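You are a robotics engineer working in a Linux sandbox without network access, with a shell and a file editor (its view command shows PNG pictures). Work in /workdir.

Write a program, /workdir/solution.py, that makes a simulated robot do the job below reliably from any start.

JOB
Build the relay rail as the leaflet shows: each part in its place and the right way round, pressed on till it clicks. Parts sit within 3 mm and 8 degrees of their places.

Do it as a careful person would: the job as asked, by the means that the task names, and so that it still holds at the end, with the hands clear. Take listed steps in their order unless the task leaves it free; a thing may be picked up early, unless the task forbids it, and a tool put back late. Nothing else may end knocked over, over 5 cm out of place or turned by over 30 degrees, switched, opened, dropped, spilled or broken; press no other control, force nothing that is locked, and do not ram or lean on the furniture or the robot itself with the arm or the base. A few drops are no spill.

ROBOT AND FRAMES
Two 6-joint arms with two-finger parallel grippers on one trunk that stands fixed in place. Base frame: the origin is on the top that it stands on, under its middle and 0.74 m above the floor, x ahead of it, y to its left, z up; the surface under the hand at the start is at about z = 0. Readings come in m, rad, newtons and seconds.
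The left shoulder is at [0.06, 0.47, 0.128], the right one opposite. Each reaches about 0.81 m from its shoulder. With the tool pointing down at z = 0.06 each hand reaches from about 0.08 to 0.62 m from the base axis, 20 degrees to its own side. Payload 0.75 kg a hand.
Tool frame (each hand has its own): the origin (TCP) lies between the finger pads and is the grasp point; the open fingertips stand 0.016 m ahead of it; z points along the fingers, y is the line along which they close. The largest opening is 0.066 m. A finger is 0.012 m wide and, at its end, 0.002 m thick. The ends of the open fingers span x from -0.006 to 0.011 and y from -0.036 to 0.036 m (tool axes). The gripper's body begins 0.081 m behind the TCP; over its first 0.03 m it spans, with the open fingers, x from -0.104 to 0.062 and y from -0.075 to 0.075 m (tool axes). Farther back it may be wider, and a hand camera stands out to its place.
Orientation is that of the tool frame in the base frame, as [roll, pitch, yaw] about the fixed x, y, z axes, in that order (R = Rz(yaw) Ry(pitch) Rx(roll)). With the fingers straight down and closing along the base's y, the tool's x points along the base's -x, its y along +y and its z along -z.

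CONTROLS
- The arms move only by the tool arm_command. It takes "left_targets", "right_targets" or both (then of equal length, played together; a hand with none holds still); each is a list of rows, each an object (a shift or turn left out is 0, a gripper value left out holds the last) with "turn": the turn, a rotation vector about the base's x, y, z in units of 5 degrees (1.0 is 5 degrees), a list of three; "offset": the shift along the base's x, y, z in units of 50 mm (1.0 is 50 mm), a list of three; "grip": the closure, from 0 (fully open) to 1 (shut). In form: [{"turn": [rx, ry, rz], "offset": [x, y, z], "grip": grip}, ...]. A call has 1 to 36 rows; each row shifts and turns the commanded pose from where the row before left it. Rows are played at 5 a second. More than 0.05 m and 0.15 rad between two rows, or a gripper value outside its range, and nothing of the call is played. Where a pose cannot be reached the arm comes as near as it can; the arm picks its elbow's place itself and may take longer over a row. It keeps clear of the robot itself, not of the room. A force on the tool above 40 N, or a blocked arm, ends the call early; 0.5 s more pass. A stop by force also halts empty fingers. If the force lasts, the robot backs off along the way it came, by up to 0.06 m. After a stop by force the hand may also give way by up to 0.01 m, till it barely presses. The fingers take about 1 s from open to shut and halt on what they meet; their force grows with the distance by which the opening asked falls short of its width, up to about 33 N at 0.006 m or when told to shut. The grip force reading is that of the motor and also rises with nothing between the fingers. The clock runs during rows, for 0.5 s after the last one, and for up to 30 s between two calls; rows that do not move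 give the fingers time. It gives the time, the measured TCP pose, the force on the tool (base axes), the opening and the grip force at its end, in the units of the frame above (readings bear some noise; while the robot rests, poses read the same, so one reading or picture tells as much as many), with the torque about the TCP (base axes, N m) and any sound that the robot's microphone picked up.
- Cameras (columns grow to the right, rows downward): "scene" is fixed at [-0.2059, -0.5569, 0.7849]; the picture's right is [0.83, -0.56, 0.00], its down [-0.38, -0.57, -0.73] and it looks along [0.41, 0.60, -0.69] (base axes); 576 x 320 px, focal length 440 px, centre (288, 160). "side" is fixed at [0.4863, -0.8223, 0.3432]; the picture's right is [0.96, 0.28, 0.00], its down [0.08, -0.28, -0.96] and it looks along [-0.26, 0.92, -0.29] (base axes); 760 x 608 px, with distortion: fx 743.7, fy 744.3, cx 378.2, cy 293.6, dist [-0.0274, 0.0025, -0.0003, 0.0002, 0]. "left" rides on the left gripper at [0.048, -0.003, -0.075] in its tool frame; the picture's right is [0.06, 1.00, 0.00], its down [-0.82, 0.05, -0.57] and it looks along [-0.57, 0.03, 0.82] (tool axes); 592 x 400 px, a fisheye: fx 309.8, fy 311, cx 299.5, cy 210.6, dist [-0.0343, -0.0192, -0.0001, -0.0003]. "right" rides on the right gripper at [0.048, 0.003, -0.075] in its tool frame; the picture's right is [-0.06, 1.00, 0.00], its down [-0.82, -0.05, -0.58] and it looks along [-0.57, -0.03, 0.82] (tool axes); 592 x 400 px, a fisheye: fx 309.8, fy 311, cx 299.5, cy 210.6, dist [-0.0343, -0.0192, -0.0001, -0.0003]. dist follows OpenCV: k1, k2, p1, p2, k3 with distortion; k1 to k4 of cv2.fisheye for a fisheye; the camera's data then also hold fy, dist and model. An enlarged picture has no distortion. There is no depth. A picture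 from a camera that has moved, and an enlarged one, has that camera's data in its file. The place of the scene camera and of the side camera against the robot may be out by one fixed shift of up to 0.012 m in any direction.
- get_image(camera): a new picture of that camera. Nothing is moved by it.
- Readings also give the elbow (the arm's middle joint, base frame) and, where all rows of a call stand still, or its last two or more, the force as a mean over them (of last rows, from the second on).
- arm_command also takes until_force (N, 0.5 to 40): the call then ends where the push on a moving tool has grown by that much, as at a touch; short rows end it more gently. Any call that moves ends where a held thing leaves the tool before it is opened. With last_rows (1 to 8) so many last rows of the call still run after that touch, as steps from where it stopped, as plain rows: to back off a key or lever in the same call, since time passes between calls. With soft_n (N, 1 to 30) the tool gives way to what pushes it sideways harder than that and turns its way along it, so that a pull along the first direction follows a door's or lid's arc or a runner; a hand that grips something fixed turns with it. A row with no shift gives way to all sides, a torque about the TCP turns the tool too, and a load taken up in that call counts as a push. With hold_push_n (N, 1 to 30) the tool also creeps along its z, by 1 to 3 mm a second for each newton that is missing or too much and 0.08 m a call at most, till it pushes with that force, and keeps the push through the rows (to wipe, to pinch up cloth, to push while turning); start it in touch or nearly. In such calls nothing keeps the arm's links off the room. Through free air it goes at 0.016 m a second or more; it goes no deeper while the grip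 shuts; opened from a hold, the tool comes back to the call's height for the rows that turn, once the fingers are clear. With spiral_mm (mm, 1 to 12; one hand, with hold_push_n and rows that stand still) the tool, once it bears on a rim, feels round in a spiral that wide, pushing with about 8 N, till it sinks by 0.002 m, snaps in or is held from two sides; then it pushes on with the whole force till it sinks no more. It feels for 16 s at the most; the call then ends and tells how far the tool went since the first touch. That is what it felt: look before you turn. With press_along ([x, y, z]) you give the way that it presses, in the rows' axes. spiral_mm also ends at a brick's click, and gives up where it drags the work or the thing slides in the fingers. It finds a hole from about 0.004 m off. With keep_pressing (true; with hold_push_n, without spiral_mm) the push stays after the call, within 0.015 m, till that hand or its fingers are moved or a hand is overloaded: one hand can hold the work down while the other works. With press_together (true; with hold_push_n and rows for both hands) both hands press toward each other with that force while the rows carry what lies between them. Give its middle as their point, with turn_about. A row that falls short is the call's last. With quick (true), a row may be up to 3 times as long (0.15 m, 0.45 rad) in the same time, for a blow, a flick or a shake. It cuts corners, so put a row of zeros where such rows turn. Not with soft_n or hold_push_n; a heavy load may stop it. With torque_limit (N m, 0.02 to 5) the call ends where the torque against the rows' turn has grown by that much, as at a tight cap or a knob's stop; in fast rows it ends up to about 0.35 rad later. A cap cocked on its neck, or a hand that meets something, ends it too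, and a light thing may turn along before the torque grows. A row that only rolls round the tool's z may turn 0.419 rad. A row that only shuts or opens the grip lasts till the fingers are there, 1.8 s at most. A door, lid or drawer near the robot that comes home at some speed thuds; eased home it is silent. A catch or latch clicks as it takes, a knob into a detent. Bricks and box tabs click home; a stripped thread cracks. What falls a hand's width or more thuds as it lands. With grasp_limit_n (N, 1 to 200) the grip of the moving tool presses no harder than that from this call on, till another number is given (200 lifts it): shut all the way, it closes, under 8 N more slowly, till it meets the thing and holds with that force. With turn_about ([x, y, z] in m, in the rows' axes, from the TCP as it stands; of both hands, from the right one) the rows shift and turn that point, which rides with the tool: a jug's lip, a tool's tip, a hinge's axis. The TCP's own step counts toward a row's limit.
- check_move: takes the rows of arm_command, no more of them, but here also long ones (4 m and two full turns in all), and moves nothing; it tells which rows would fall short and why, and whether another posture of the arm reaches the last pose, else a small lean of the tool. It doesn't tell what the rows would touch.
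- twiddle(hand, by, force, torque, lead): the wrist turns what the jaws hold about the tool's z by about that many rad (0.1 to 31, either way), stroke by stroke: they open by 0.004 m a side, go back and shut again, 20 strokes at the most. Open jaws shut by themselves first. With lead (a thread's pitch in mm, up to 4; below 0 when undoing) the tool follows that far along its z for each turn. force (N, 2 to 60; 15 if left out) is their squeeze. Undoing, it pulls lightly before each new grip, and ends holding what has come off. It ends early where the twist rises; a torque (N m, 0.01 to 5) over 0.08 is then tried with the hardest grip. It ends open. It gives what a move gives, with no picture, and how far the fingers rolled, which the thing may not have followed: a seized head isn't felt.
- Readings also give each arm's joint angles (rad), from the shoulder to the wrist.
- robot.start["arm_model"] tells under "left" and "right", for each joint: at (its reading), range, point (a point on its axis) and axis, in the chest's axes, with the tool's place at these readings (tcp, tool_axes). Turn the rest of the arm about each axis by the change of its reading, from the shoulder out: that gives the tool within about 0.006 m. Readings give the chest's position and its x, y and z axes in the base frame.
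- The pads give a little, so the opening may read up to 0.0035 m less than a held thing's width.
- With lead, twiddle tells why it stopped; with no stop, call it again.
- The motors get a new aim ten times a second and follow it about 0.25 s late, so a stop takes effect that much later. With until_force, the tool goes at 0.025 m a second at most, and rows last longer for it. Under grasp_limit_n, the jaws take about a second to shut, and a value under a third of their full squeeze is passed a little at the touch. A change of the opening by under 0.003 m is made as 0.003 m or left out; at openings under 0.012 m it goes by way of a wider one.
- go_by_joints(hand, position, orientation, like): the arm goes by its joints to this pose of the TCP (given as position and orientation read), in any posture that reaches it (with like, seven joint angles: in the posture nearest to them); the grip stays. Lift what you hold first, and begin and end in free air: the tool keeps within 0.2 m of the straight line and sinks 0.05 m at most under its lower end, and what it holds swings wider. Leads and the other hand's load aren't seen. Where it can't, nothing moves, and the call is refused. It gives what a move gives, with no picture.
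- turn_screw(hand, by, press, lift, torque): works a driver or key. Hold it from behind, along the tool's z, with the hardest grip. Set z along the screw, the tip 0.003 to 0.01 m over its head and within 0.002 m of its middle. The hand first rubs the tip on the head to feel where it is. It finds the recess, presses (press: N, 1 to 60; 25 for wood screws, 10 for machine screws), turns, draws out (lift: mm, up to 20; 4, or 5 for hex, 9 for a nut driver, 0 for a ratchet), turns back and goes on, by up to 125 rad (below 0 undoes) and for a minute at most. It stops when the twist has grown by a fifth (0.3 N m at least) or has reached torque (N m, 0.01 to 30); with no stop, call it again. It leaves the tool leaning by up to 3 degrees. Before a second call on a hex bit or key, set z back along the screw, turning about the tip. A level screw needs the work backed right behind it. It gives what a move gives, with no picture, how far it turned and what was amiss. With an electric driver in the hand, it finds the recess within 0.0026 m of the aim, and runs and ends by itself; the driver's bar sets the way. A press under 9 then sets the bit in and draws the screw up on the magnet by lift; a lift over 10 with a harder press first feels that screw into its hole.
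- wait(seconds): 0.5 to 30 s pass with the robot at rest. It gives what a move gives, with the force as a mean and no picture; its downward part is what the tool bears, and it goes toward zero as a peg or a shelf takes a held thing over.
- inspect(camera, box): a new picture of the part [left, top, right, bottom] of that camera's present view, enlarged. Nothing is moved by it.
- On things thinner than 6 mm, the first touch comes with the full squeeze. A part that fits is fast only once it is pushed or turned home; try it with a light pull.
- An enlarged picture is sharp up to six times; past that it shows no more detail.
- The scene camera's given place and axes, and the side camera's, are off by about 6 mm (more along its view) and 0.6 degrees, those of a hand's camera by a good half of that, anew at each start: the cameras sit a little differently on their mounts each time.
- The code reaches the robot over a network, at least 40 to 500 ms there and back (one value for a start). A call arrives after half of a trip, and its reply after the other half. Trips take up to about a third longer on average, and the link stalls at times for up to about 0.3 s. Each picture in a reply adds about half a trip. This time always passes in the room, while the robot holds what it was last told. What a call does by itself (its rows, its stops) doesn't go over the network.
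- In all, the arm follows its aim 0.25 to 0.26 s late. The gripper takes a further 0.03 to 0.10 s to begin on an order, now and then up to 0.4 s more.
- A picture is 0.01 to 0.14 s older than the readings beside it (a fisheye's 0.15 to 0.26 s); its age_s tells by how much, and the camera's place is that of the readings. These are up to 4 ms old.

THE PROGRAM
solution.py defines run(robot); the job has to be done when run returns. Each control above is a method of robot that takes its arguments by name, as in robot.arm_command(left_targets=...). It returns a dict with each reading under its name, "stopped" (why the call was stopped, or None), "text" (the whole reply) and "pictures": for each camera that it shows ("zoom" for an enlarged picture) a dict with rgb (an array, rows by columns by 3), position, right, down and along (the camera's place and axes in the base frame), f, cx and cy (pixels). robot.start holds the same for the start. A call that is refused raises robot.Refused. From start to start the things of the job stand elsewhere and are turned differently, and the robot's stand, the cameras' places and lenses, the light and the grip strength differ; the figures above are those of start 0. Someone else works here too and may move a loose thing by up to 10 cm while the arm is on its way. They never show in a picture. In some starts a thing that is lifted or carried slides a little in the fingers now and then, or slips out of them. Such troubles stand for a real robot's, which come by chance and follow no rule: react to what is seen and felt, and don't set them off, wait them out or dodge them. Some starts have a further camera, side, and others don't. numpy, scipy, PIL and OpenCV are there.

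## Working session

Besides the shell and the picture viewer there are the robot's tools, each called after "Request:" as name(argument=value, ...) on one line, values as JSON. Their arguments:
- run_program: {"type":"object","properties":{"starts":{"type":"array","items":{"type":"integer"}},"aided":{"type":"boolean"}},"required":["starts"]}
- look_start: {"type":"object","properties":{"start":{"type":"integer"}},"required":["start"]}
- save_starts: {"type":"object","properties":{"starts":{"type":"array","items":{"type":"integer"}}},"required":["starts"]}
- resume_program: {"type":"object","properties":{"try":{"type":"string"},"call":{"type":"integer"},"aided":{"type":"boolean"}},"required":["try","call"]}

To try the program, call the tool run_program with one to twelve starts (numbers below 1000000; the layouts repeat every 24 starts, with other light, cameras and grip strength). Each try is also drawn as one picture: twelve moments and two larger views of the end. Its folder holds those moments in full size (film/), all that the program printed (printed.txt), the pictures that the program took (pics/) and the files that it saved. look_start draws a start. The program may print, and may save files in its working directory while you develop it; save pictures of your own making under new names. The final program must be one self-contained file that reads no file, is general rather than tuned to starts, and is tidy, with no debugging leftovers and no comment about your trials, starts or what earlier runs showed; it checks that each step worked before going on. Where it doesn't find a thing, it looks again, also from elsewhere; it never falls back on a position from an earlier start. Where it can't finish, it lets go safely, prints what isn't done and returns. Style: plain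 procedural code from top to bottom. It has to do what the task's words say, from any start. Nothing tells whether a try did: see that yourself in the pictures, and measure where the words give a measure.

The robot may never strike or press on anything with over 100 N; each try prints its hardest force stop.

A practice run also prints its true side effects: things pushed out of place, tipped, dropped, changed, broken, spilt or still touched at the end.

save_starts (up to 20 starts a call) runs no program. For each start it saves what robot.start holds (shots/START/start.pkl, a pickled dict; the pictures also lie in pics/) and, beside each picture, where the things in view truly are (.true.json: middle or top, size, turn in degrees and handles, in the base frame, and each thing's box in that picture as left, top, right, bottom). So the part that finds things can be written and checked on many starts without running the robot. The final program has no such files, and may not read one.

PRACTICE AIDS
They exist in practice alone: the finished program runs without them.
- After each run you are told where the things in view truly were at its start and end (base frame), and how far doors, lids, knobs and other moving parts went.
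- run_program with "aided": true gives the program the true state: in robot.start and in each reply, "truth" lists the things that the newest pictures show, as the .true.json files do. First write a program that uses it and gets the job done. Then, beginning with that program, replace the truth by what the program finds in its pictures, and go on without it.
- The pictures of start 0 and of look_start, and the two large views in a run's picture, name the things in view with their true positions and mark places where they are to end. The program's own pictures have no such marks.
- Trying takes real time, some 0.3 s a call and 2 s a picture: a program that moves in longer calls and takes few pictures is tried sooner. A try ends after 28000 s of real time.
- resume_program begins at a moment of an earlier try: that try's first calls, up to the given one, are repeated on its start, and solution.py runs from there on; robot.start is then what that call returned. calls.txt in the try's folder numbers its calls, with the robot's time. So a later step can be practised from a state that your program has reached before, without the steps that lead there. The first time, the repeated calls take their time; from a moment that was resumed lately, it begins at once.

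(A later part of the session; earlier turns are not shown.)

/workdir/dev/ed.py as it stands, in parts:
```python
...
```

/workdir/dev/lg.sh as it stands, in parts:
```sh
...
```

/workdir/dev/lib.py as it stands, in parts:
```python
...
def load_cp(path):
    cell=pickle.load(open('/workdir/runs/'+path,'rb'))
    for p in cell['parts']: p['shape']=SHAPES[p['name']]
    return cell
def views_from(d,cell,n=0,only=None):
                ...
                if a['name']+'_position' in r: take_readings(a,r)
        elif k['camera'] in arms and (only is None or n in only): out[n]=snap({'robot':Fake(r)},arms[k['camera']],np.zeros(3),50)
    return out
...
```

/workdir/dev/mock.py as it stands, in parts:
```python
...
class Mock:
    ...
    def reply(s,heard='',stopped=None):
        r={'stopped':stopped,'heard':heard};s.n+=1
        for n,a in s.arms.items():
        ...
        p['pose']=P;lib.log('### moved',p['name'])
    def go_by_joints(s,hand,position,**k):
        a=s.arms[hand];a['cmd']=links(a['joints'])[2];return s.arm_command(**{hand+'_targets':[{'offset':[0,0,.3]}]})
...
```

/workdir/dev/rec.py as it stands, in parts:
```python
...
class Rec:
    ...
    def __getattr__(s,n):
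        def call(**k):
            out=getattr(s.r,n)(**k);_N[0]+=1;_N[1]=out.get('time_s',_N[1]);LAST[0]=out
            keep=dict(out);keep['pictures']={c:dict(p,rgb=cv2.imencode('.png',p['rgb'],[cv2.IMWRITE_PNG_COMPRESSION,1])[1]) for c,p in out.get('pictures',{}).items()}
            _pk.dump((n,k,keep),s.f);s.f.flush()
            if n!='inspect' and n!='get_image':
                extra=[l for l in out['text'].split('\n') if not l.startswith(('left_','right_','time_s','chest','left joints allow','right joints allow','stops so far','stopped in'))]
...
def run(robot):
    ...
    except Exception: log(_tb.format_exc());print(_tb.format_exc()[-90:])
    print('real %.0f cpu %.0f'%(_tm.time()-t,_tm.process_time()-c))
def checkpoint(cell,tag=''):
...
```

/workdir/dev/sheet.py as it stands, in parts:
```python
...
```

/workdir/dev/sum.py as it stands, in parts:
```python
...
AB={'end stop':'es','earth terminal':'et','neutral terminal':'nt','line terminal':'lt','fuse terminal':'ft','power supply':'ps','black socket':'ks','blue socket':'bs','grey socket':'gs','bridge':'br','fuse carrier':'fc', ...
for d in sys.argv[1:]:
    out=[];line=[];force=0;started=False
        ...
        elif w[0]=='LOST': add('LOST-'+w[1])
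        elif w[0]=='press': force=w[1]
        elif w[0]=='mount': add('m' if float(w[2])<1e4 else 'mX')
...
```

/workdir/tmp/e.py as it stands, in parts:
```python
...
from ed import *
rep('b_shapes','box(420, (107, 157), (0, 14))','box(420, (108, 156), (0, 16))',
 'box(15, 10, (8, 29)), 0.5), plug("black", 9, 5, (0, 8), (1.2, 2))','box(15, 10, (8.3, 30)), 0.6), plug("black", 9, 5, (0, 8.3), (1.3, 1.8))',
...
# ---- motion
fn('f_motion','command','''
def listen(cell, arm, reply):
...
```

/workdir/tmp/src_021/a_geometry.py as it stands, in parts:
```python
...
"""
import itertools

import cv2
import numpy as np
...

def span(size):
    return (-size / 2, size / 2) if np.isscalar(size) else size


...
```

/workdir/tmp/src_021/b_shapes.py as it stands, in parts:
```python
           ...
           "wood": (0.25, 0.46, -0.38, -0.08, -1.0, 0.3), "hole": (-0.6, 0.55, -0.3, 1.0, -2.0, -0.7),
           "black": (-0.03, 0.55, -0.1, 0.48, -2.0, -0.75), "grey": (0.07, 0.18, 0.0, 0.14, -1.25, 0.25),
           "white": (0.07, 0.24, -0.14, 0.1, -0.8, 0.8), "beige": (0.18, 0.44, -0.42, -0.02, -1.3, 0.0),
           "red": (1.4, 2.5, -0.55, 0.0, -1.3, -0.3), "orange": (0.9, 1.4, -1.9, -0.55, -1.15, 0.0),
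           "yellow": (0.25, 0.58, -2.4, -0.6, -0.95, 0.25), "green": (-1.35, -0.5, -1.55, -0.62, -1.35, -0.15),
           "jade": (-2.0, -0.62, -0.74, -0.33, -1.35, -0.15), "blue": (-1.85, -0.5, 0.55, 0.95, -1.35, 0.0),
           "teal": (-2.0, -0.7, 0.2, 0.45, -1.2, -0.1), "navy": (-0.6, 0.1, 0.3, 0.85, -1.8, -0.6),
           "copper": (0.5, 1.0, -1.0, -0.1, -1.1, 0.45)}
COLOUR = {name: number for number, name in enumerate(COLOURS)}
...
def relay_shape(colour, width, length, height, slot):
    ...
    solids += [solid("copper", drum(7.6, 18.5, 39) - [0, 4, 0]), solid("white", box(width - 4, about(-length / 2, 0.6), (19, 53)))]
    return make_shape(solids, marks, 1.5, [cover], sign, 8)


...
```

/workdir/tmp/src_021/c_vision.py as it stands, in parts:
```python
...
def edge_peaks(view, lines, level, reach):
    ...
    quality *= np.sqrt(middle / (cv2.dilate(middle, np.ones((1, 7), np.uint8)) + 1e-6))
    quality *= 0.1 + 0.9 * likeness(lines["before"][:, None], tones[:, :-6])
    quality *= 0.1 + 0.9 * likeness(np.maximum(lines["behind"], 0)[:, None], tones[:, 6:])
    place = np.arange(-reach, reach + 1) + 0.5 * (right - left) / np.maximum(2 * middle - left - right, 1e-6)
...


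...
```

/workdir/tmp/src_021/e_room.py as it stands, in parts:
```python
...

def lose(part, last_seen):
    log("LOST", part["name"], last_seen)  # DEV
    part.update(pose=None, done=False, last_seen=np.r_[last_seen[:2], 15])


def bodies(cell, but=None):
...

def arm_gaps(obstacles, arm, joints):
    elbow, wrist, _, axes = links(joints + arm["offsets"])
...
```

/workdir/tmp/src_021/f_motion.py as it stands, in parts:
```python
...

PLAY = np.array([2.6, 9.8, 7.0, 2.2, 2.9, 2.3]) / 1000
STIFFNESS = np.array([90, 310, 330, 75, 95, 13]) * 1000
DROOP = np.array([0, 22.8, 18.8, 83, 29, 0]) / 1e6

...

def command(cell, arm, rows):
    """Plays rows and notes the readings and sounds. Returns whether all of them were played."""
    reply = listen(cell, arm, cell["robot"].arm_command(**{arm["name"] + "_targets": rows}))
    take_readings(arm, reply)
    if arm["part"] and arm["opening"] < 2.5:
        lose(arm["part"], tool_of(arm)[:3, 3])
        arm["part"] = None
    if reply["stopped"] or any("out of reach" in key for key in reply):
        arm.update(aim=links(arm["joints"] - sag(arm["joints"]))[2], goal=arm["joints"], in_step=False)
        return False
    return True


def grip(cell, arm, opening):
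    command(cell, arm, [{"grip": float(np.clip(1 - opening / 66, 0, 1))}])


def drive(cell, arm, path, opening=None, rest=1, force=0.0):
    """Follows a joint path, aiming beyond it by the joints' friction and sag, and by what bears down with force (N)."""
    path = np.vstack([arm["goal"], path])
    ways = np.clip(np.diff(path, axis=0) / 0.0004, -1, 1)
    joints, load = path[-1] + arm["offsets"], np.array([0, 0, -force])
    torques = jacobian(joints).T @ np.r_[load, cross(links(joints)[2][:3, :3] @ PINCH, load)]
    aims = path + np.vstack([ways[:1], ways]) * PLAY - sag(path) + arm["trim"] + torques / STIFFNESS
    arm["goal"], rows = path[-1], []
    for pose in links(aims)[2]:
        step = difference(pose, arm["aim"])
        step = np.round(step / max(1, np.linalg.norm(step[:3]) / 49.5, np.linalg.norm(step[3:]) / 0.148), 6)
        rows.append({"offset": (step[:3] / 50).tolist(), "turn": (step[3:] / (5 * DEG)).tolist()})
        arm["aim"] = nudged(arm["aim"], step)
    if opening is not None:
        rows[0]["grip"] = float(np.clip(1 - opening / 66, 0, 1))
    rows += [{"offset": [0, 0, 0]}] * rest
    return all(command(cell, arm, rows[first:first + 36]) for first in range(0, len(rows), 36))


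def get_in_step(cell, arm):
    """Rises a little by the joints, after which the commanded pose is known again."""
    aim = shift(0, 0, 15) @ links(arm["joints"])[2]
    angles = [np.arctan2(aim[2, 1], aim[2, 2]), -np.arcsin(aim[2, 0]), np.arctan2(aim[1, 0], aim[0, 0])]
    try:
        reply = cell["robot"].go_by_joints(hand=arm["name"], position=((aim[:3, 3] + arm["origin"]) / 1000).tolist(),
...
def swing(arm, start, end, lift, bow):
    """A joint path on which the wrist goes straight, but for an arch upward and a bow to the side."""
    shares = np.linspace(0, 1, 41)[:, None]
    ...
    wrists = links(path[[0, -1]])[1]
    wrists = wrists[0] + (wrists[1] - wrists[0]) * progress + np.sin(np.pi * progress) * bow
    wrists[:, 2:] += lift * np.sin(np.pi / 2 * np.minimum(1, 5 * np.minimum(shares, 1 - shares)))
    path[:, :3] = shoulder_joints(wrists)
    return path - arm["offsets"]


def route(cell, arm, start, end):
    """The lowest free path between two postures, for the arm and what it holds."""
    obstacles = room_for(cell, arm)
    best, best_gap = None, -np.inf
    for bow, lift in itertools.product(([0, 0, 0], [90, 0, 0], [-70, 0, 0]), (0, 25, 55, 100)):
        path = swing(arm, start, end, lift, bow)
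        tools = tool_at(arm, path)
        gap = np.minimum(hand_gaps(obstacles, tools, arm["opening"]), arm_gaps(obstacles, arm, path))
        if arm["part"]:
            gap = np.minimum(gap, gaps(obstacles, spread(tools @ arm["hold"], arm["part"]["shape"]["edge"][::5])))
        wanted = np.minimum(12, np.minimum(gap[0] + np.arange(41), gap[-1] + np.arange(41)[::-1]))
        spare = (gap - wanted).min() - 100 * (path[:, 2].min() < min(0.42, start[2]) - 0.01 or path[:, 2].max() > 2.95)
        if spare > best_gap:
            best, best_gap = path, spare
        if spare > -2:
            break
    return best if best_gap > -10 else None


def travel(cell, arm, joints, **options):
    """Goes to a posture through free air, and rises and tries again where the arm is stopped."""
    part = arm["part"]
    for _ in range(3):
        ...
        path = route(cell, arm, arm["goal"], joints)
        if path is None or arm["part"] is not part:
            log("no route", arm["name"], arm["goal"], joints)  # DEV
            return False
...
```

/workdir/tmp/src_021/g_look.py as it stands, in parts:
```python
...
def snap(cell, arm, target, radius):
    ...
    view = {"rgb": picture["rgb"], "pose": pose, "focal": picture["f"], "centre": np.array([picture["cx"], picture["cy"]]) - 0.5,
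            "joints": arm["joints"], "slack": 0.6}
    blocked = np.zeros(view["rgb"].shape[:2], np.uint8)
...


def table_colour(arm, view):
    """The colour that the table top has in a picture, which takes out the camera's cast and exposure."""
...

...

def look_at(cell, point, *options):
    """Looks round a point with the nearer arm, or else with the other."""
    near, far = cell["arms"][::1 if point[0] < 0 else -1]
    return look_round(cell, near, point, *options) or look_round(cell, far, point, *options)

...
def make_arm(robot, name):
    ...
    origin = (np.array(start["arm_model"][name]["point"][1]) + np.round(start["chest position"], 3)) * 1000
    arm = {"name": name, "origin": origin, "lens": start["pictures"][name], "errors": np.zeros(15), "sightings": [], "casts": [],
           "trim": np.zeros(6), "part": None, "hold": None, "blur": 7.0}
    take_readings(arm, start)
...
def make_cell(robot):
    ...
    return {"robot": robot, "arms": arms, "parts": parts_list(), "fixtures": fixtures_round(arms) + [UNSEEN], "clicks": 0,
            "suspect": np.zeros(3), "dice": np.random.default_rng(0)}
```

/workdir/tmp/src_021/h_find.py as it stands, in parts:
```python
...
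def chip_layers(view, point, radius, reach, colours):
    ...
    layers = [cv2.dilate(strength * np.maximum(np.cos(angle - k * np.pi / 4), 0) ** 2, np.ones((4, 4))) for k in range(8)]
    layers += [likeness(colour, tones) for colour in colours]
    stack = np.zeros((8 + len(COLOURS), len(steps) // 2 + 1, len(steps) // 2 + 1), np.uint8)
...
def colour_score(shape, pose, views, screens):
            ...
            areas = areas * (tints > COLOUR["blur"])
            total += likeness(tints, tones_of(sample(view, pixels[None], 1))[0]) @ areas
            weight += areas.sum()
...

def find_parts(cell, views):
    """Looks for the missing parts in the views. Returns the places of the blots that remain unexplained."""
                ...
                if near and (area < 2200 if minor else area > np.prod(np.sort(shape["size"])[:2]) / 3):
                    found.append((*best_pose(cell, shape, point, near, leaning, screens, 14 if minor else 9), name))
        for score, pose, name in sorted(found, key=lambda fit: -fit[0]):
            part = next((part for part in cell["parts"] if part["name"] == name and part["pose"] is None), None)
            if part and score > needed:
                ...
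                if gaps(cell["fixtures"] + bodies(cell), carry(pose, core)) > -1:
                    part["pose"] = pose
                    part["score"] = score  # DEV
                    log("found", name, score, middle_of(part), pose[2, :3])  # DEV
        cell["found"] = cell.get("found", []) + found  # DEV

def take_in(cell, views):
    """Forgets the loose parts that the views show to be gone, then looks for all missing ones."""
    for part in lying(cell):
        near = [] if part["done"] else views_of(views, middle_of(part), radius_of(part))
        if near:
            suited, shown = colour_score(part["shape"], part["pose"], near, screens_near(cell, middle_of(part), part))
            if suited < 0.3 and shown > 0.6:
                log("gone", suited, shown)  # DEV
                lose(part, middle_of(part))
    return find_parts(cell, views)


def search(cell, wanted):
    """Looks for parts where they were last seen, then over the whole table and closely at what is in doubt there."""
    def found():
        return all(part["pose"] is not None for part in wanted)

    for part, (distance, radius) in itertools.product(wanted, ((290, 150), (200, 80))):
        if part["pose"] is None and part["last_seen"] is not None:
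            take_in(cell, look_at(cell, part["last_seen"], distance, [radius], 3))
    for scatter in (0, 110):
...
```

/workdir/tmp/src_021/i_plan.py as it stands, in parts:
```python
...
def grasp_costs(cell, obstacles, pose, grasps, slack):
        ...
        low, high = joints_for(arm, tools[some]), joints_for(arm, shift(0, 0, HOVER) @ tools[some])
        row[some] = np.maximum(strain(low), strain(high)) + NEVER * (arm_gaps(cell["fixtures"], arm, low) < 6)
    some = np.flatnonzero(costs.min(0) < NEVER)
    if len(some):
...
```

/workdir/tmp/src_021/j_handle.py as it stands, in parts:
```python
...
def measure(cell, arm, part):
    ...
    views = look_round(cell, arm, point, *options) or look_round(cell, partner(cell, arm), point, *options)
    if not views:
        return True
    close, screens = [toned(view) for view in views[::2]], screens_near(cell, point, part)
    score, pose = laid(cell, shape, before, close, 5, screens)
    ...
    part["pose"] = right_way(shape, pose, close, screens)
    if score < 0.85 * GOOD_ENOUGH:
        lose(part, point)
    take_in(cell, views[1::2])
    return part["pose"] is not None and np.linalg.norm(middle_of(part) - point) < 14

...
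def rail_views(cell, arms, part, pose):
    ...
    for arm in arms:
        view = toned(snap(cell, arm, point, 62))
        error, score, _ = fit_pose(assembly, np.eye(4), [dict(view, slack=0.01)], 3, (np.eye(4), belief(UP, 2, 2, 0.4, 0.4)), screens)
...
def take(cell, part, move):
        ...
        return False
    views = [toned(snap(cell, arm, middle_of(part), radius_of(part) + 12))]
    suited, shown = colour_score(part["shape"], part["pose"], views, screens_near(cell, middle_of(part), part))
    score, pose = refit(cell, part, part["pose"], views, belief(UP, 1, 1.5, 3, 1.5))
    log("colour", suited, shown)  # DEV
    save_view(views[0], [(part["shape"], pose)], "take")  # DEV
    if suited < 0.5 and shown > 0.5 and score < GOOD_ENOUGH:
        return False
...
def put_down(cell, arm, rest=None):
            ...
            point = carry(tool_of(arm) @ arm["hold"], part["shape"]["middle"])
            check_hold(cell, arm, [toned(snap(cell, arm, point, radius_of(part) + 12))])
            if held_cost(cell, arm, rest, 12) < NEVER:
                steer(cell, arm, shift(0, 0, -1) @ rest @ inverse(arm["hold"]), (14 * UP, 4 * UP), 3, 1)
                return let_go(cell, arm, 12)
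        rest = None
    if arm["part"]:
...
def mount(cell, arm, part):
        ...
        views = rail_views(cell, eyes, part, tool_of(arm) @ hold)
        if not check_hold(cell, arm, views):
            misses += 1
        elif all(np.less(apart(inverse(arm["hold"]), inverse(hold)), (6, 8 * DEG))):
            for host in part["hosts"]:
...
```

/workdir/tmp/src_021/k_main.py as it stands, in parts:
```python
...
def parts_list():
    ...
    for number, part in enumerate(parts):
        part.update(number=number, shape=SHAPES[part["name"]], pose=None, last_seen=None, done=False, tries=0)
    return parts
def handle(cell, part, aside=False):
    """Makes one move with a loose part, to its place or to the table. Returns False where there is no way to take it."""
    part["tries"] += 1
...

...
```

View /workdir/tmp/m.png

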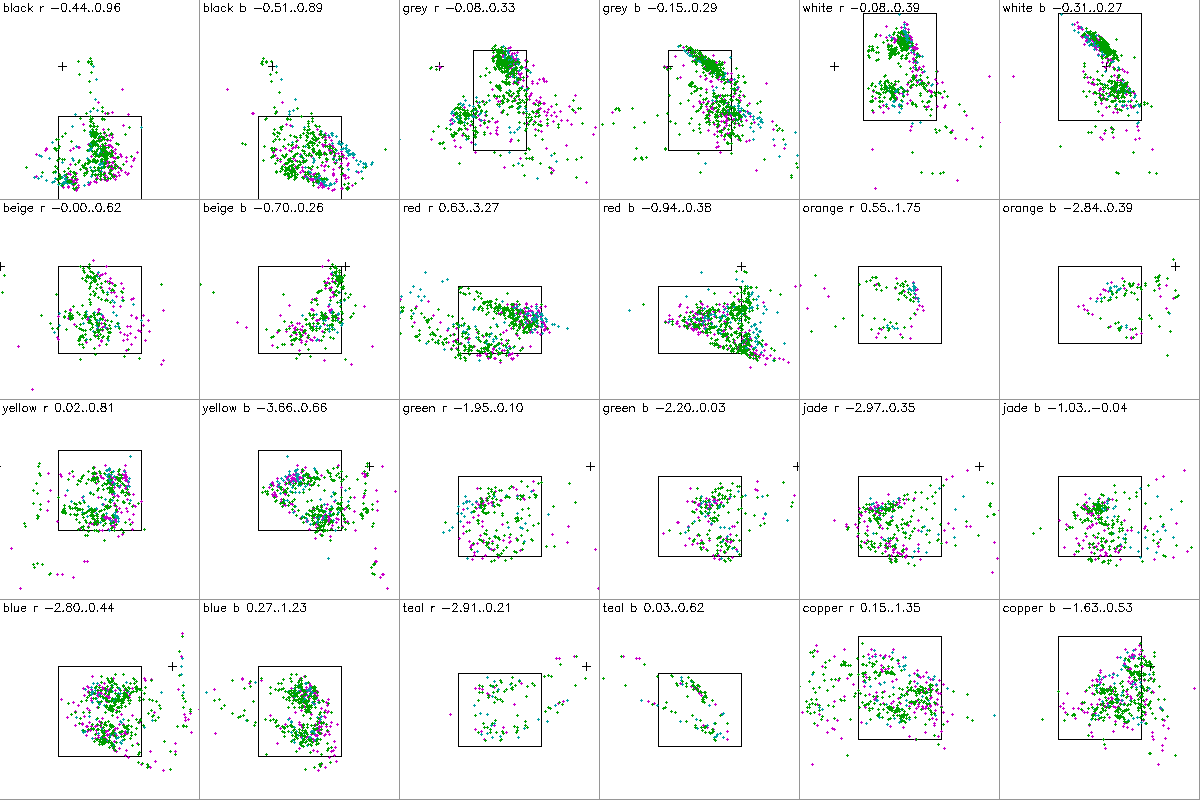

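```bash
cd /workdir && sed -i "s/{'robot':Fake(r)}/{'robot':Fake(r),'clicks':0}/" dev/lib.py && rm -f runs/021_start26/sv.pkl && python tmp/det2.py 021_start26 "clear relay"
```

```text
0.45 [-383. -269.   29.] 0.41 [125.   3.  39.] 0.41 [125.   3.  39.] 0.41 [125.   3.  39.] 0.41 [125.   3.  39.] 0.28 [-555.  419.   29.] 0.25 [-602.  177.   30.] 0.25 [-597.  315.   28.] 0.25 [-597.  315.   28.] 0.24 [-157.  201.   21.] 0.24 [-157.  201.   21.] 0.23 [-118.  200.   16.] 0.22 [115.  39.  23.] 0.2 [-386. -273.   21.] 0.19 [-570.  415.   20.] 0.17 [-611.  179.   18.] 0.17 [353. 117.  29.] 0.17 [353. 117.  29.] 0.17 [124.  51.  25.] 0.17 [259. 164.  16.] 0.16 [-218.  205.   31.] 0.16 [-137.  202.   18.] 0.16 [-192.  184.   25.] 0.16 [-113.  185.   17.] 0.15 [-117.  176.   29.] 0.15 [137.  30.  26.] 0.15 [-306.   79.   15.] 0.15 [-186.  188.   18.] 0.15 [-296.   90.   17.] 0.15 [-296.   90.   17.] 0.14 [-283.  196.   18.] 0.14 [-284.  196.   16.] 0.14 [-309.   77.   17.] 0.13 [ 9. 81. 34.] 0.13 [-296.   75.   21.] 0.13 [135.  53.  36.] 0.12 [132.  38.  26.] 0.12 [-294.  199.   15.] 0.12 [-296.   91.   17.] 0.12 [-298.   96.   18.] 0.12 [-174.  147.   38.] 0.12 [-149.  132.   37.] 0.12 [-149.  132.   37.] 0.12 [-82. 150.  36.] 0.12 [-82. 150.  36.] 0.11 [-233.  258.   34.] 0.11 [257. 153.  30.] 0.11 [-167.  150.   35.] 0.11 [-278.  185.   19.] 0.09 [261. 141.  17.] 0.09 [ 10. 104.  32.] 0.09 [268. 141.  15.] 0.09 [-234.  176.   16.] 0.08 [-298.   70.   24.] 0.08 [-397.   42.   17.] 0.08 [205. 140.  38.] 0.07 [-308.   67.   28.] 0.05 [-261.  259.   16.] 0.04 [-251.  280.   22.] 
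```

View /workdir/tmp/m.png

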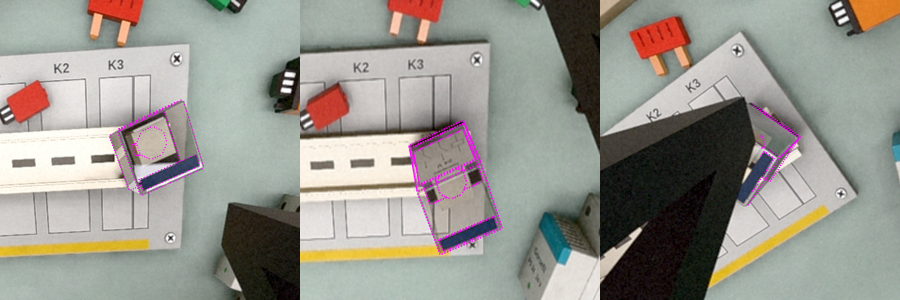

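```bash
cd /workdir && dev/lg.sh 021_start24 843 892 "steer|down|press|hold|EXAM|PUSH|REPLY|refit"; dev/lg.sh 021_start24 1212 1235 "steer|down|press|hold|EXAM|PUSH|REPLY"; dev/lg.sh 021_start29 748 776 "no route|steer|PLAN|take"; python dev/sheet.py 4 310 'runs/021_start24/v08[4-9]*hold*' 'runs/021_start24/v08[4-9]*done*' 'runs/021_start24/v123*done*' 
```

```text
843 steer 3 [-0.2 1.2 0.4];849 refit bridge 0.59 [-0. -1.9 1.2 1.1 -0.2 -0.4];849 hold 0.59 [-0. -1.9 1.2 1.1 -0.2 -0.4];849 refit line terminal 0.43 [-0.1 0.1 -0. -0. 0. 0.1];849 refit line terminal 0.46 [-0.1 0.1 -0. -0. 0. 0.1];850 steer 0 [0.5 2.9 3.7];851 steer 1 [-0.4 1.2 2.9];852 steer 2 [1.8 0. -0.7];853 steer 3 [-0.9 -0.4 0.8];854 steer 4 [0.6 0.3 -1.2];855 steer 5 [0.5 0.4 -0.3];856 down [0.4 0.1 8.7 0.2 -0.3 -0.1];857 down [0.2 0. 1.7 0.2 -0.2 0.1];858 press 3 [0.1 0.1 1.4 0.2 -0.3 0.2] [-1.9, -5.5, 5.6];859 press 6 [-0.1 0.1 1.4 0.1 -0.3 0.2] [-1.1, -4.9, 8.8];860 press 9 [-0.2 -0.1 1.3 0.4 -0.3 0.2] [-1.4, -4.9, 11.7];861 press 12 [-0.2 -0.1 1.3 0.4 -0.3 0.2] [-0.9, 8.6, 13.1];862 press 15 [-0.2 -0.4 1.1 0.3 -0.2 0.4] [0.4, 10.4, 14.5];863 press 18 [-0.3 -0.4 1.1 0.3 -0.2 0.1] [-2.2, -12.9, 17.7];864 press 21 [-0.3 -0.4 1.1 0.3 -0.2 0.1] [-1.1, 5.7, 19.9];865 press 24 [-0.4 -0.4 1. 0.3 -0.2 0.2] [-1.1, 1.0, 22.8];866 press 27 [-0.5 -0.5 0.8 0.2 -0.2 0.2] [-1.1, -2.9, 27.7];867 press 30 [-0.5 -0.6 0.8 0.2 -0.2 0.2] [-1.6, 7.8, 33.7];872 refit bridge 0.52 [0.1 0.2 1.3 0.8 -0.2 0.1];872 refit bridge 0.52 [0.1 0.1 -2.7 0.7 -0.2 0.1];872 EXAMINE bridge True 0.52 [0.27 0.3 1.33] clicks 11 12;872 PUSH bridge left 0.88;877 refit bridge 0.5 [-0.1 0.1 1. 1.5 0.2 0.7];877 refit bridge 0.51 [-0.1 0.1 -2.9 1.5 0.2 0.7];877 EXAMINE bridge True 0.51 [0.08 0.23 1.06] clicks 11 12;879 steer 0 [0.9 0.9 0.8];880 steer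 1 [0.5 0.5 1.2];881 steer 2 [-0.3 -0.2 -0.2];882 press 4 [-0.8 -1.1 1.6 -0.1 0. 0. ] [0.3, -2.0, 6.7];883 press 7 [-0.3 -0.8 1.6 -0.1 -0.1 0.1] [-3.2, 6.5, 8.0];884 REPLY None ['heard: snap'];884 press 10 [-0.7 -0.6 0.4 -0.2 0.1 -0.1] [-2.7, 6.7, 13.8];889 refit bridge 0.45 [-0.2 0.2 -0.2 1.7 0.2 0.6];889 refit bridge 0.47 [-0.2 0.2 -4.1 1.6 0.2 0.7];889 EXAMINE bridge True 0.47 [-0.05 0.34 -0.13] clicks 12 12;
1215 hold 0.34 [1.9 0. 1.3 0.6 1.6 0.5];1216 steer 0 [0.9 3.8 0.4];1217 steer 1 [-0.2 1. -0.9];1218 steer 2 [0.4 0.9 0.2];1219 steer 3 [-0.7 -0.2 0.3];1220 steer 4 [-0.6 0.8 1.3];1221 steer 5 [0.4 -1.8 -0.9];1222 steer 6 [0.8 -0.5 -1.1];1223 down [0.9 -0.3 6.2 -0.1 0. 0.1];1224 down [0.5 -0.2 5. 0.1 0.4 0.1];1225 press 3 [0.5 -0. 5. 0.1 0.2 -0. ] [-4.2, -7.6, 5.6];1226 press 6 [0.3 -0.2 4.9 0.2 0. 0.2] [-5.9, -6.1, 6.1];1227 press 9 [0.2 -0.1 4.4 0.1 0. 0.2] [-0.7, -2.0, 11.2];1228 press 12 [0.5 -0.1 4.2 0.2 0.1 0.5] [0.1, -0.9, 13.2];1229 press 15 [0.4 -0.1 3.8 0.3 0.1 0.5] [-0.8, -1.6, 16.5];1230 press 18 [0.8 -0.3 3.3 0.3 0.1 0.5] [1.0, -0.6, 16.5];1231 press 21 [0.7 -0.3 3.2 0.3 0.1 0.6] [-4.9, -4.4, 17.5];1232 press 24 [0.6 -0.3 1. 0.4 -0.1 0.8] [0.6, -1.3, 20.4];1233 REPLY None ['heard: snap'];1233 press 27 [0.7 -0.4 -0.4 0.4 -0. 0.9] [2.0, 1.7, 25.0];
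748 PLAN power supply 5 ('right', -7, True, ([0., 0., 49.]), ([0., -0., -1.]));748 no route left [-1.62 -0.2 2.2 0.37 0.83 -1.32] [-0.15 -0.35 1.9 0. 1.55 0. ];749 no route left [-1.61 -0.25 2.08 0.28 0.98 -1.22] [-0.15 -0.35 1.9 0. 1.55 0. ];749 no route left [-1.61 -0.25 2.08 0.28 0.98 -1.22] [-0.15 -0.35 1.9 0. 1.55 0. ];750 no route left [-1.6 -0.26 1.94 0.23 1.14 -1.15] [-0.15 -0.35 1.9 0. 1.55 0. ];759 PLAN power supply 6 ('right', -9, True, ([0. , 0. , 44.95]), ([0., 0., -1.]));759 no route left [-1.6 -0.26 1.94 0.23 1.14 -1.15] [-0.15 -0.35 1.9 0. 1.55 0. ];764 steer 0 [3.6 1.1 -2.5];765 steer 1 [-0.2 1.2 4.1];776 PLAN power supply 7 ('right', -5, True, ([0., 0., 49.]), ([0., -0., -1.]));
```

View /workdir/tmp/m.png

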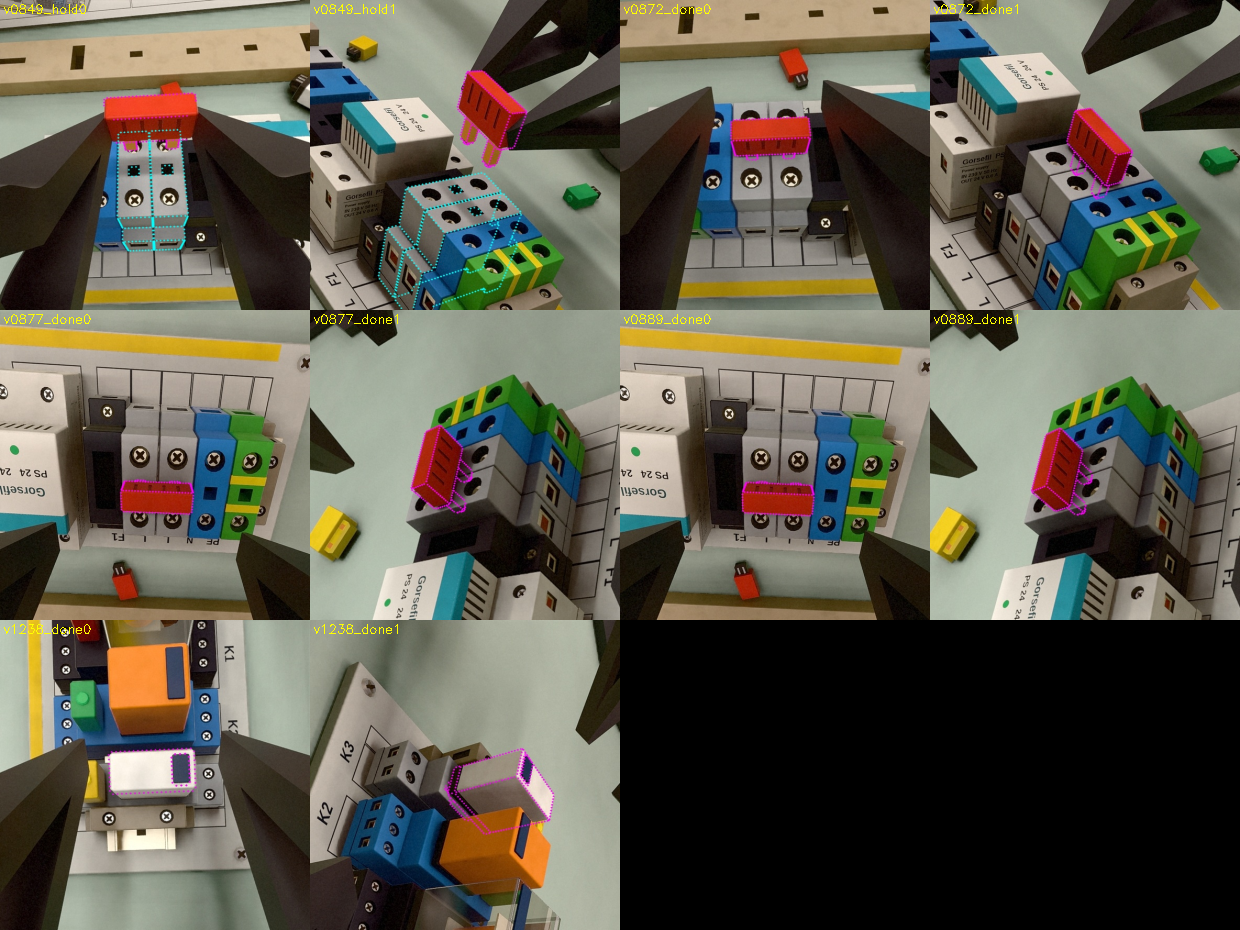

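```bash
cd /workdir && cat > tmp/e1.py <<'E'
import sys;sys.path.insert(0,'dev')
from ed import *
rep('a_geometry','import itertools\n','import itertools\nimport re\n','def span(size):','''def to_segment(points, start, end):
    share = np.clip(dot(points - start, end - start) / dot(end - start, end - start), 0, 1)
    return np.linalg.norm(points - start - share[..., None] * (end - start), axis=-1)


def span(size):''')
rep('b_shapes','"black": (-0.03, 0.55, -0.1, 0.48, -2.0, -0.75), "grey": (0.07, 0.18, 0.0, 0.14, -1.25, 0.25)','"black": (-0.08, 0.55, -0.1, 0.62, -2.0, -0.7), "grey": (0.07, 0.19, 0.0, 0.16, -1.25, 0.3)',
'"red": (1.4, 2.5, -0.55, 0.0, -1.3, -0.3), "orange": (0.9, 1.4, -1.9, -0.55, -1.15, 0.0)','"red": (1.2, 2.65, -0.55, 0.12, -1.4, -0.3), "orange": (0.85, 1.4, -1.9, -0.4, -1.15, 0.0)',
'"yellow": (0.25, 0.58, -2.4, -0.6, -0.95, 0.25), "green": (-1.35, -0.5, -1.55, -0.62, -1.35, -0.15)','"yellow": (0.25, 0.58, -2.4, -0.5, -1.05, 0.25), "green": (-1.4, -0.5, -1.55, -0.55, -1.4, -0.15)',
'"jade": (-2.0, -0.62, -0.74, -0.33, -1.35, -0.15), "blue": (-1.85, -0.5, 0.55, 0.95, -1.35, 0.0)','"jade": (-2.2, -0.62, -0.74, -0.3, -1.4, -0.15), "blue": (-1.85, -0.4, 0.55, 1.0, -1.35, 0.0)',
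'"copper": (0.5, 1.0, -1.0, -0.1, -1.1, 0.45)','"copper": (0.5, 1.0, -1.0, 0.0, -1.1, 0.45)',
'''    return make_shape(solids, marks, 1.5, [cover], sign, 8)''','''    marks.append(mark("blur", "copper", 20, about(-4, 20), [39]))
    return make_shape(solids, marks, 1.5, [cover], sign, 8)''')
fn('c_vision','likeness','''
def likeness(colours, tones, leeway=1.0):
    """How well tones pass for colours, from 0 to 1; things in the shade take on the hues round them."""
    middle, half = RANGES.mean(2)[colours], np.ptp(RANGES, axis=2)[colours] / 2
    excess = np.maximum(np.abs(tones - middle) - half, 0) / (0.02 + 0.35 * half - 0.04 * np.minimum(tones[..., 2:], 0)) / leeway
    return 1 / (1 + dot(excess, excess)) ** 2
''')
rep('c_vision','tones[:, :-6])','tones[:, :-6], view["leeway"])','tones[:, 6:])','tones[:, 6:], view["leeway"])')
rep('g_look','"slack": 0.6}','"slack": 0.6, "leeway": 1.0}','def table_colour(','''def close_up(view):
    """A view made ready for fitting a part that is known to be there, so that its colours count for less."""
    return dict(toned(view), leeway=2.2)


def table_colour(''','"casts": [],\n           "trim"','"casts": [],\n           "refused": [], "trim"')
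fn('e_room','arm_gaps','''
def body_gaps(arm, joints):
    """About how far the hand is from where the controller halts it, short of the arm's foot, the upper arm or the trunk."""
    elbow, wrist, _, axes = links(joints)
    cuff, palm = (wrist + length * axes[..., 5, :] for length in (32, 135))
    trunk = np.array([[31, 0, -16], [-123, 0, 324]]) - arm["origin"]
    limits = [np.linalg.norm(palm + 102 * UP, axis=-1) - 176, to_segment(palm, 0 * elbow, elbow) - 115]
    limits += [to_segment(point, *trunk) - 110 for point in (cuff, palm)]
    limits += [np.linalg.norm((joints - other) * [30, 90, 135, 60, 90, 22], axis=-1) - 12 for other in arm["refused"][-60:]]
    return np.min(limits, 0)


def arm_gaps(obstacles, arm, joints):
    elbow, wrist, _, axes = links(joints + arm["offsets"])
    heel = 0.96 * elbow - 0.19 * cross(axes[..., 1, :], elbow)
    points = [heel + side * axes[..., 1, :] for side in (-28, 28)] + [elbow + (wrist - elbow) * share for share in (0, 0.2, 0.4, 0.6, 0.8)]
    gap = gaps(obstacles, carry(arm["shoulder"], np.stack(points, -2)), np.array([32, 32, 58, 50, 45, 45, 45]))
    return np.minimum(gap, np.interp(body_gaps(arm, joints), [-60, -8, 20], [-60, 5, 12]))
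''')
fn('e_room','lose','''
def lose(part, last_seen):
    log("LOST", part["name"], last_seen)  # DEV
    part.update(pose=None, done=False, sought=False, last_seen=np.r_[last_seen[:2], 15])
''')
rep('f_motion','PLAY = np.array([2.6, 9.8, 7.0, 2.2, 2.9, 2.3]) / 1000','PLAY, PLAY_BY_SAG = np.array([2.7, 1.6, 4.6, 1.8, 2.8, 2.5]) / 1000, np.array([0, 0.61, 0.24, 0.13, 0, 0])',
'[0, 22.8, 18.8, 83, 29, 0]','[0, 25, 18.2, 91, 44, 0]')
fn('f_motion','command','''
def command(cell, arm, rows):
    """Plays rows and notes the readings and sounds. Returns whether all of them were played; a stop upsets both arms' aims."""
    reply = listen(cell, arm, cell["robot"].arm_command(**{arm["name"] + "_targets": rows}))
    played = not (reply["stopped"] or "out of reach" in reply["text"])
    for each in cell["arms"]:
        take_readings(each, reply)
        if each["part"] and each["opening"] < 2.5:
            lose(each["part"], tool_of(each)[:3, 3])
            each["part"] = None
        if not played:
            each.update(aim=links(each["joints"] - sag(each["joints"]))[2], goal=each["joints"], in_step=False)
    return played


def allowed(cell, arm, rows, path):
    """Asks the controller about rows that come near the robot itself, and remembers the postures that it refuses."""
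    if body_gaps(arm, path).min() > 45:
        return True
    short = re.search(r"fall short: row ([\\d, ]+)", cell["robot"].check_move(**{arm["name"] + "_targets": rows})["text"])
    if short:
        numbers = short[1].split(",")
        arm["refused"] += [path[min(int(number), len(path)) - 1] for number in (numbers[0], numbers[-1])]
        log("REFUSED", arm["name"], arm["refused"][-2:], body_gaps(dict(arm, refused=[]), np.array(arm["refused"][-2:])))  # DEV
    return not short or body_gaps(arm, path[-1]) > body_gaps(arm, path[0]) + 10 and int(numbers[-1]) < 3
''')
fn('f_motion','drive','''
def drive(cell, arm, path, opening=None, rest=1, force=0.0):
    """Follows a joint path, aiming beyond it by the joints' friction and sag, and by what bears down with force (N)."""
    path = np.vstack([arm["goal"], path])
    ways, sags = np.clip(np.diff(path, axis=0) / 0.0004, -1, 1), sag(path)
    joints, load = path[-1] + arm["offsets"], np.array([0, 0, -force])
    torques = jacobian(joints).T @ np.r_[load, cross(links(joints)[2][:3, :3] @ PINCH, load)]
    aims = path + np.vstack([ways[:1], ways]) * (PLAY + PLAY_BY_SAG * np.abs(sags)) - sags + arm["trim"] + torques / STIFFNESS
    for some in np.array_split(np.arange(len(path)), len(path) // 31 + 1):
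        aim, rows = arm["aim"], []
        for pose in links(aims[some])[2]:
            step = difference(pose, aim)
            step = np.round(step / max(1, np.linalg.norm(step[:3]) / 49.5, np.linalg.norm(step[3:]) / 0.148), 6)
            rows.append({"offset": (step[:3] / 50).tolist(), "turn": (step[3:] / (5 * DEG)).tolist()})
            aim = nudged(aim, step)
        if opening is not None:
            rows[0]["grip"] = closure(opening)
        if not allowed(cell, arm, rows, path[some]):
            return False
        arm.update(aim=aim, goal=path[some[-1]])
        if not command(cell, arm, rows + [{"offset": [0, 0, 0]}] * rest):
            return False
    return True
''')
fn('f_motion','grip','''
def closure(opening):
    return float(np.clip(1 - opening / 66, 0, 1))


def grip(cell, arm, opening):
    command(cell, arm, [{"grip": closure(opening)}])
''')
fn('f_motion','route','''
def route(cell, arm, start, end):
    """The lowest free path between two postures, for the arm and what it holds; after the plain ones, chance ones are tried."""
    obstacles, best, best_gap = room_for(cell, arm), None, -np.inf
    outward = (links((start + end) / 2)[1] - links(np.array([start, end]))[1].mean(0)) * [1, 1, 0]
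    plain = [(lift, np.r_[bow, 0, 0, 0]) for lift in (0, 25, 55, 100) for bow in ([0, 0, 0], outward, [90, 0, 0], [-70, 0, 0])]
    chance = zip(cell["dice"].uniform(20, 130, 70), cell["dice"].normal(size=(70, 6)) * [80, 80, 30, 0.3, 0.25, 0.7])
    for lift, bow in plain + list(chance):
        path = swing(arm, start, end, lift, bow)
        if (path < np.minimum(LOWEST, start) - 0.04).any() or (path > np.maximum(HIGHEST, start) + 0.04).any():
            continue
        tools = tool_at(arm, path)
        gap = np.minimum(hand_gaps(obstacles, tools, arm["opening"]), arm_gaps(obstacles, arm, path))
        if arm["part"]:
            gap = np.minimum(gap, gaps(obstacles, spread(tools @ arm["hold"], arm["part"]["shape"]["edge"][::5])))
        spare = (gap - np.minimum(12, np.minimum(gap[0] + np.arange(41), gap[-1] + np.arange(41)[::-1]))).min()
        if spare > best_gap + 1:
            best, best_gap = path, spare
        if best_gap > -2:
            break
    return best if best_gap > -9 else None
''')
rep('f_motion','''    wrists = wrists[0] + (wrists[1] - wrists[0]) * progress + np.sin(np.pi * progress) * bow
''','''    wrists = wrists[0] + (wrists[1] - wrists[0]) * progress + np.sin(np.pi * progress) * bow[:3]
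''','''    path[:, :3] = shoulder_joints(wrists)
    return path - arm["offsets"]''','''    return np.hstack([shoulder_joints(wrists), path[:, 3:] + np.sin(np.pi * progress) * bow[3:]]) - arm["offsets"]''',
'an arch upward and a bow to the side."""','an arch upward and a bow of its place and its joints."""',
'''        if path is None or arm["part"] is not part:
            log("no route", arm["name"], arm["goal"], joints)  # DEV''','''        if path is None or arm["part"] is not part or body_gaps(arm, joints) < -10:
            log("no route", arm["name"], arm["goal"], joints)  # DEV''')
rep('h_find','pixels[None], 1))[0]) @ areas','pixels[None], 1))[0], view["leeway"]) @ areas',
'''                    found.append((*best_pose(cell, shape, point, near, leaning, screens, 14 if minor else 9), name))
        for score, pose, name in sorted(found, key=lambda fit: -fit[0]):
''','''                    score, pose = best_pose(cell, shape, point, near, leaning, screens, 14 if minor else 9)
                    if score and sum(in_sight(one, pixels_of(one, carry(pose, shape["face"]))).mean() for one in near) > 0.7:
                        found.append((score, pose, name))
        for score, pose, name in sorted(found, key=lambda fit: -standing(cell, *fit)):
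''','''                    part["pose"] = pose
                    part["score"] = score  # DEV
''','''                    part.update(pose=pose, sure=score > 0.5)
                    part["score"] = score  # DEV
''','def find_parts(','''def standing(cell, score, pose, name):
    """A fit's score, less for each time that a close look has found no such part there."""
    middle = carry(pose, SHAPES[name]["middle"])
    return score * 0.75 ** sum(name == other and np.linalg.norm(middle - point) < 20 for other, point in cell["mistakes"])


def find_parts(''')
fn('h_find','take_in','''
def take_in(cell, views):
    """Looks for the missing parts, and for those that seem to be gone from their spots; these keep them unless they turn up."""
    doubted = []
    for part in lying(cell):
        near = [] if part["done"] else views_of(views, middle_of(part), radius_of(part))
        if near:
            suited, shown = colour_score(part["shape"], part["pose"], near, screens_near(cell, middle_of(part), part))
            if suited < 0.3 and shown > 0.6:
                log("gone", part["name"], suited, shown)  # DEV
                doubted.append((part, part["pose"]))
                part["pose"] = None
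    blots = find_parts(cell, views)
    for part, pose in doubted:
        if part["pose"] is None:
            part.update(pose=pose, sure=False)
    return blots
''')
rep('h_find','''    for part, (distance, radius) in itertools.product(wanted, ((290, 150), (200, 80))):
''','''    for part, (distance, radius) in itertools.product(wanted, ((290, 150), (200, 80))):
        part["sought"] = True
''')
rep('i_plan','''        row[some] = np.maximum(strain(low), strain(high)) + NEVER * (arm_gaps(cell["fixtures"], arm, low) < 6)
''','''        gap = np.minimum(arm_gaps(cell["fixtures"], arm, low), arm_gaps(cell["fixtures"], arm, high))
        row[some] = np.maximum(strain(low), strain(high)) + 2 * (12 - gap) + NEVER * (gap < 5)
''')
rep('j_handle','[toned(view) for view in views[::2]]','[close_up(view) for view in views[::2]]',
'''    if not views:
        return True
''','''    part["sure"] = True
    if not views:
        return True
''',
'''    if score < 0.85 * GOOD_ENOUGH:
        lose(part, point)
    take_in(cell, views[1::2])
''','''    if score < GOOD_ENOUGH * standing(cell, 1, before, part["name"]) ** 0.3:
        cell["mistakes"].append((part["name"], point))
        lose(part, point)
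    take_in(cell, views[1::2], part)
''','view = toned(snap(cell, arm, point, 62))','view = close_up(snap(cell, arm, point, 62))',
'''    views = [toned(snap(cell, arm, middle_of(part), radius_of(part) + 12))]
    suited, shown = colour_score(part["shape"], part["pose"], views, screens_near(cell, middle_of(part), part))
''','''    views = [close_up(snap(cell, arm, middle_of(part), radius_of(part) + 12))]
    suited, shown = colour_score(part["shape"], part["pose"], views, screens_near(cell, middle_of(part), part))
''','    if suited < 0.5 and shown > 0.5 and score < GOOD_ENOUGH:','    if shown > 0.3 and score < GOOD_ENOUGH * shown ** 0.5 * (1 if suited < 0.5 else 0.85 ** part["tries"]):',
'[toned(snap(cell, arm, point, radius_of(part) + 12))]','[close_up(snap(cell, arm, point, radius_of(part) + 12))]',
'''                return let_go(cell, arm, 12)
        rest = None''','''                if not arm["part"] or height_over(arm, rest @ inverse(arm["hold"])) < 5:
                    return let_go(cell, arm, 12)
                rise(cell, arm, 25)
        rest = None''','''        if not check_hold(cell, arm, views):
            misses += 1
        elif all(''','''        if not (arm["part"] and check_hold(cell, arm, views)):
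            misses += 1
        elif arm["in_step"] and all(''')
rep('h_find','def take_in(cell, views):','def take_in(cell, views, but=None):','''    doubted = []
    for part in lying(cell):''','''    doubted = []
    for part in lying(cell, but):''')
rep('k_main','done=False, tries=0)','sure=False, sought=False, done=False, tries=0)','''    part["tries"] += 1
''','''    part["tries"] += 1
    for arm in cell["arms"]:
        arm["in_step"] = False
''','''    if part["pose"] is None:
        search(cell, [part])
        return
''','''    take_stock(cell, part)
    if part["pose"] is None:
        return
''','def advance(','''def take_stock(cell, wanted):
    """Searches for the wanted part and any that has newly gone missing, and looks closely at those that are in doubt."""
    wanted["sought"] = False
    for _ in range(3):
        search(cell, [part for part in cell["parts"] if part["pose"] is None and not part["sought"]])
        for part in lying(cell):
            if not (part["sure"] or part["done"] or part["pose"] is None):
                log("DOUBT", part["name"])  # DEV
                measure(cell, nearer_arm(cell, middle_of(part)), part)


def advance(''','cell["arms"][int(middle_of(part)[0] > 0)]','nearer_arm(cell, middle_of(part))')
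rep('g_look','''def look_at(cell, point, *options):
    """Looks round a point with the nearer arm, or else with the other."""
    near, far = cell["arms"][::1 if point[0] < 0 else -1]
    return look_round(cell, near, point, *options) or look_round(cell, far, point, *options)''','''def nearer_arm(cell, point):
    return cell["arms"][int(point[0] > 0)]


def look_at(cell, point, *options):
    """Looks round a point with the nearer arm, or else with the other."""
    arm = nearer_arm(cell, point)
    return look_round(cell, arm, point, *options) or look_round(cell, partner(cell, arm), point, *options)''',
'"suspect": np.zeros(3),','"suspect": np.zeros(3), "mistakes": [],')
rep('/workdir/dev/lib.py',"    for p in cell['parts']: p['shape']=SHAPES[p['name']]\n","    for p in cell['parts']: p['shape']=SHAPES[p['name']];p.setdefault('sure',True);p.setdefault('sought',True)\n    cell.setdefault('mistakes',[]);[a.setdefault('refused',[]) for a in cell['arms']]\n")
rep('/workdir/dev/mock.py',"r={'stopped':stopped,","r={'text':'','stopped':stopped,","    def go_by_joints(","    def check_move(s,**k): return {'text':'left hand would fall short: row 3, 4 (row' if rng.random()<TROUBLE/5 else 'ok'}\n    def go_by_joints(")
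rep('/workdir/dev/rec.py',"if n!='inspect' and n!='get_image':","if n not in('inspect','get_image','check_move'):","print('real %.0f cpu %.0f'%(_tm.time()-t,_tm.process_time()-c))","print('real %.0f cpu %.0f MB %d'%(_tm.time()-t,_tm.process_time()-c,__import__('resource').getrusage(0).ru_maxrss/1024))",";LAST[0]=out",";LAST[0]=out if n!='check_move' else LAST[0]")
rep('/workdir/dev/sum.py',"force=w[1]","force=int(w[1])+3")
E
python tmp/e1.py && rm runs/*/sv.pkl; cat > tmp/det3.py <<'E'
import sys;sys.path.insert(0,"/workdir/dev")
from lib import *
from sum import AB
def one(d):
    cell,V=survey_of(d);t=time.process_time();find_parts(cell,V);o=[]
    for p in cell['parts']:
        n=AB[p['name']]
        if p['pose'] is None: o.append(n+':MISSING(%.2f)'%max([0]+[f[0] for f in cell['found'] if f[2]==p['name']]));continue
        e=min([999]+[np.linalg.norm(carry(q['was'],p['shape']['middle'])-middle_of(p)) for q in cell['parts'] if q['name']==p['name'] and q['was'] is not None])
        if p['score']<.56 or e>8: o.append('%s:%.2f'%(n,p['score'])+('(OFF %d)'%e)*int(e>8))
    false=[(round(float(f[0]),2),AB[f[2]],f[1][:2,3].astype(int).tolist()) for f in cell['found'] if f[0]>.3 and not any(p['name']==f[2] and p['pose'] is not None and np.linalg.norm(middle_of(p)-carry(f[1],p['shape']['middle']))<25 for p in cell['parts'])]
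    print(d,'%.0fs'%(time.process_time()-t),len(cell['found']),', '.join(o),'| false',sorted(false)[::-1][:3],flush=True)
from multiprocessing import Pool
Pool(2).map(one,[x[5:] for g in sys.argv[1:] for x in sorted(glob.glob('runs/%s*'%g))],1)
E
sed -i 's/^for d in sys.argv\[1:\]:/for d in [x[14:] for g in sys.argv[1:] for x in sorted(__import__("glob").glob("\/workdir\/runs\/"+g+("*" if "start" not in g else "")))] if __name__=="__main__" else []:/' dev/sum.py; python tmp/det3.py 021
```

```text
021_start24 29s 96 br:0.56 | false [(0.39, 'yl', [-47, 44]), (0.38, 'ks', [-611, -76]), (0.38, 'ft', [254, 60])]
021_start29 26s 96 or:0.53 | false [(0.39, 'ft', [-513, -177]), (0.34, 'yl', [-422, 107]), (0.34, 'rl', [-349, 180])]
021_start26 73s 182 lt:0.53, rl:0.53, cr:0.49(OFF 576) | false [(0.44, 'cr', [224, -57]), (0.4, 'cr', [226, -57]), (0.37, 'nt', [374, -9])]
021_start43 22s 74 rl:MISSING(0.47), cr:0.54 | false [(0.47, 'rl', [130, 6]), (0.39, 'yl', [-448, 90]), (0.38, 'cr', [-581, 71])]
```

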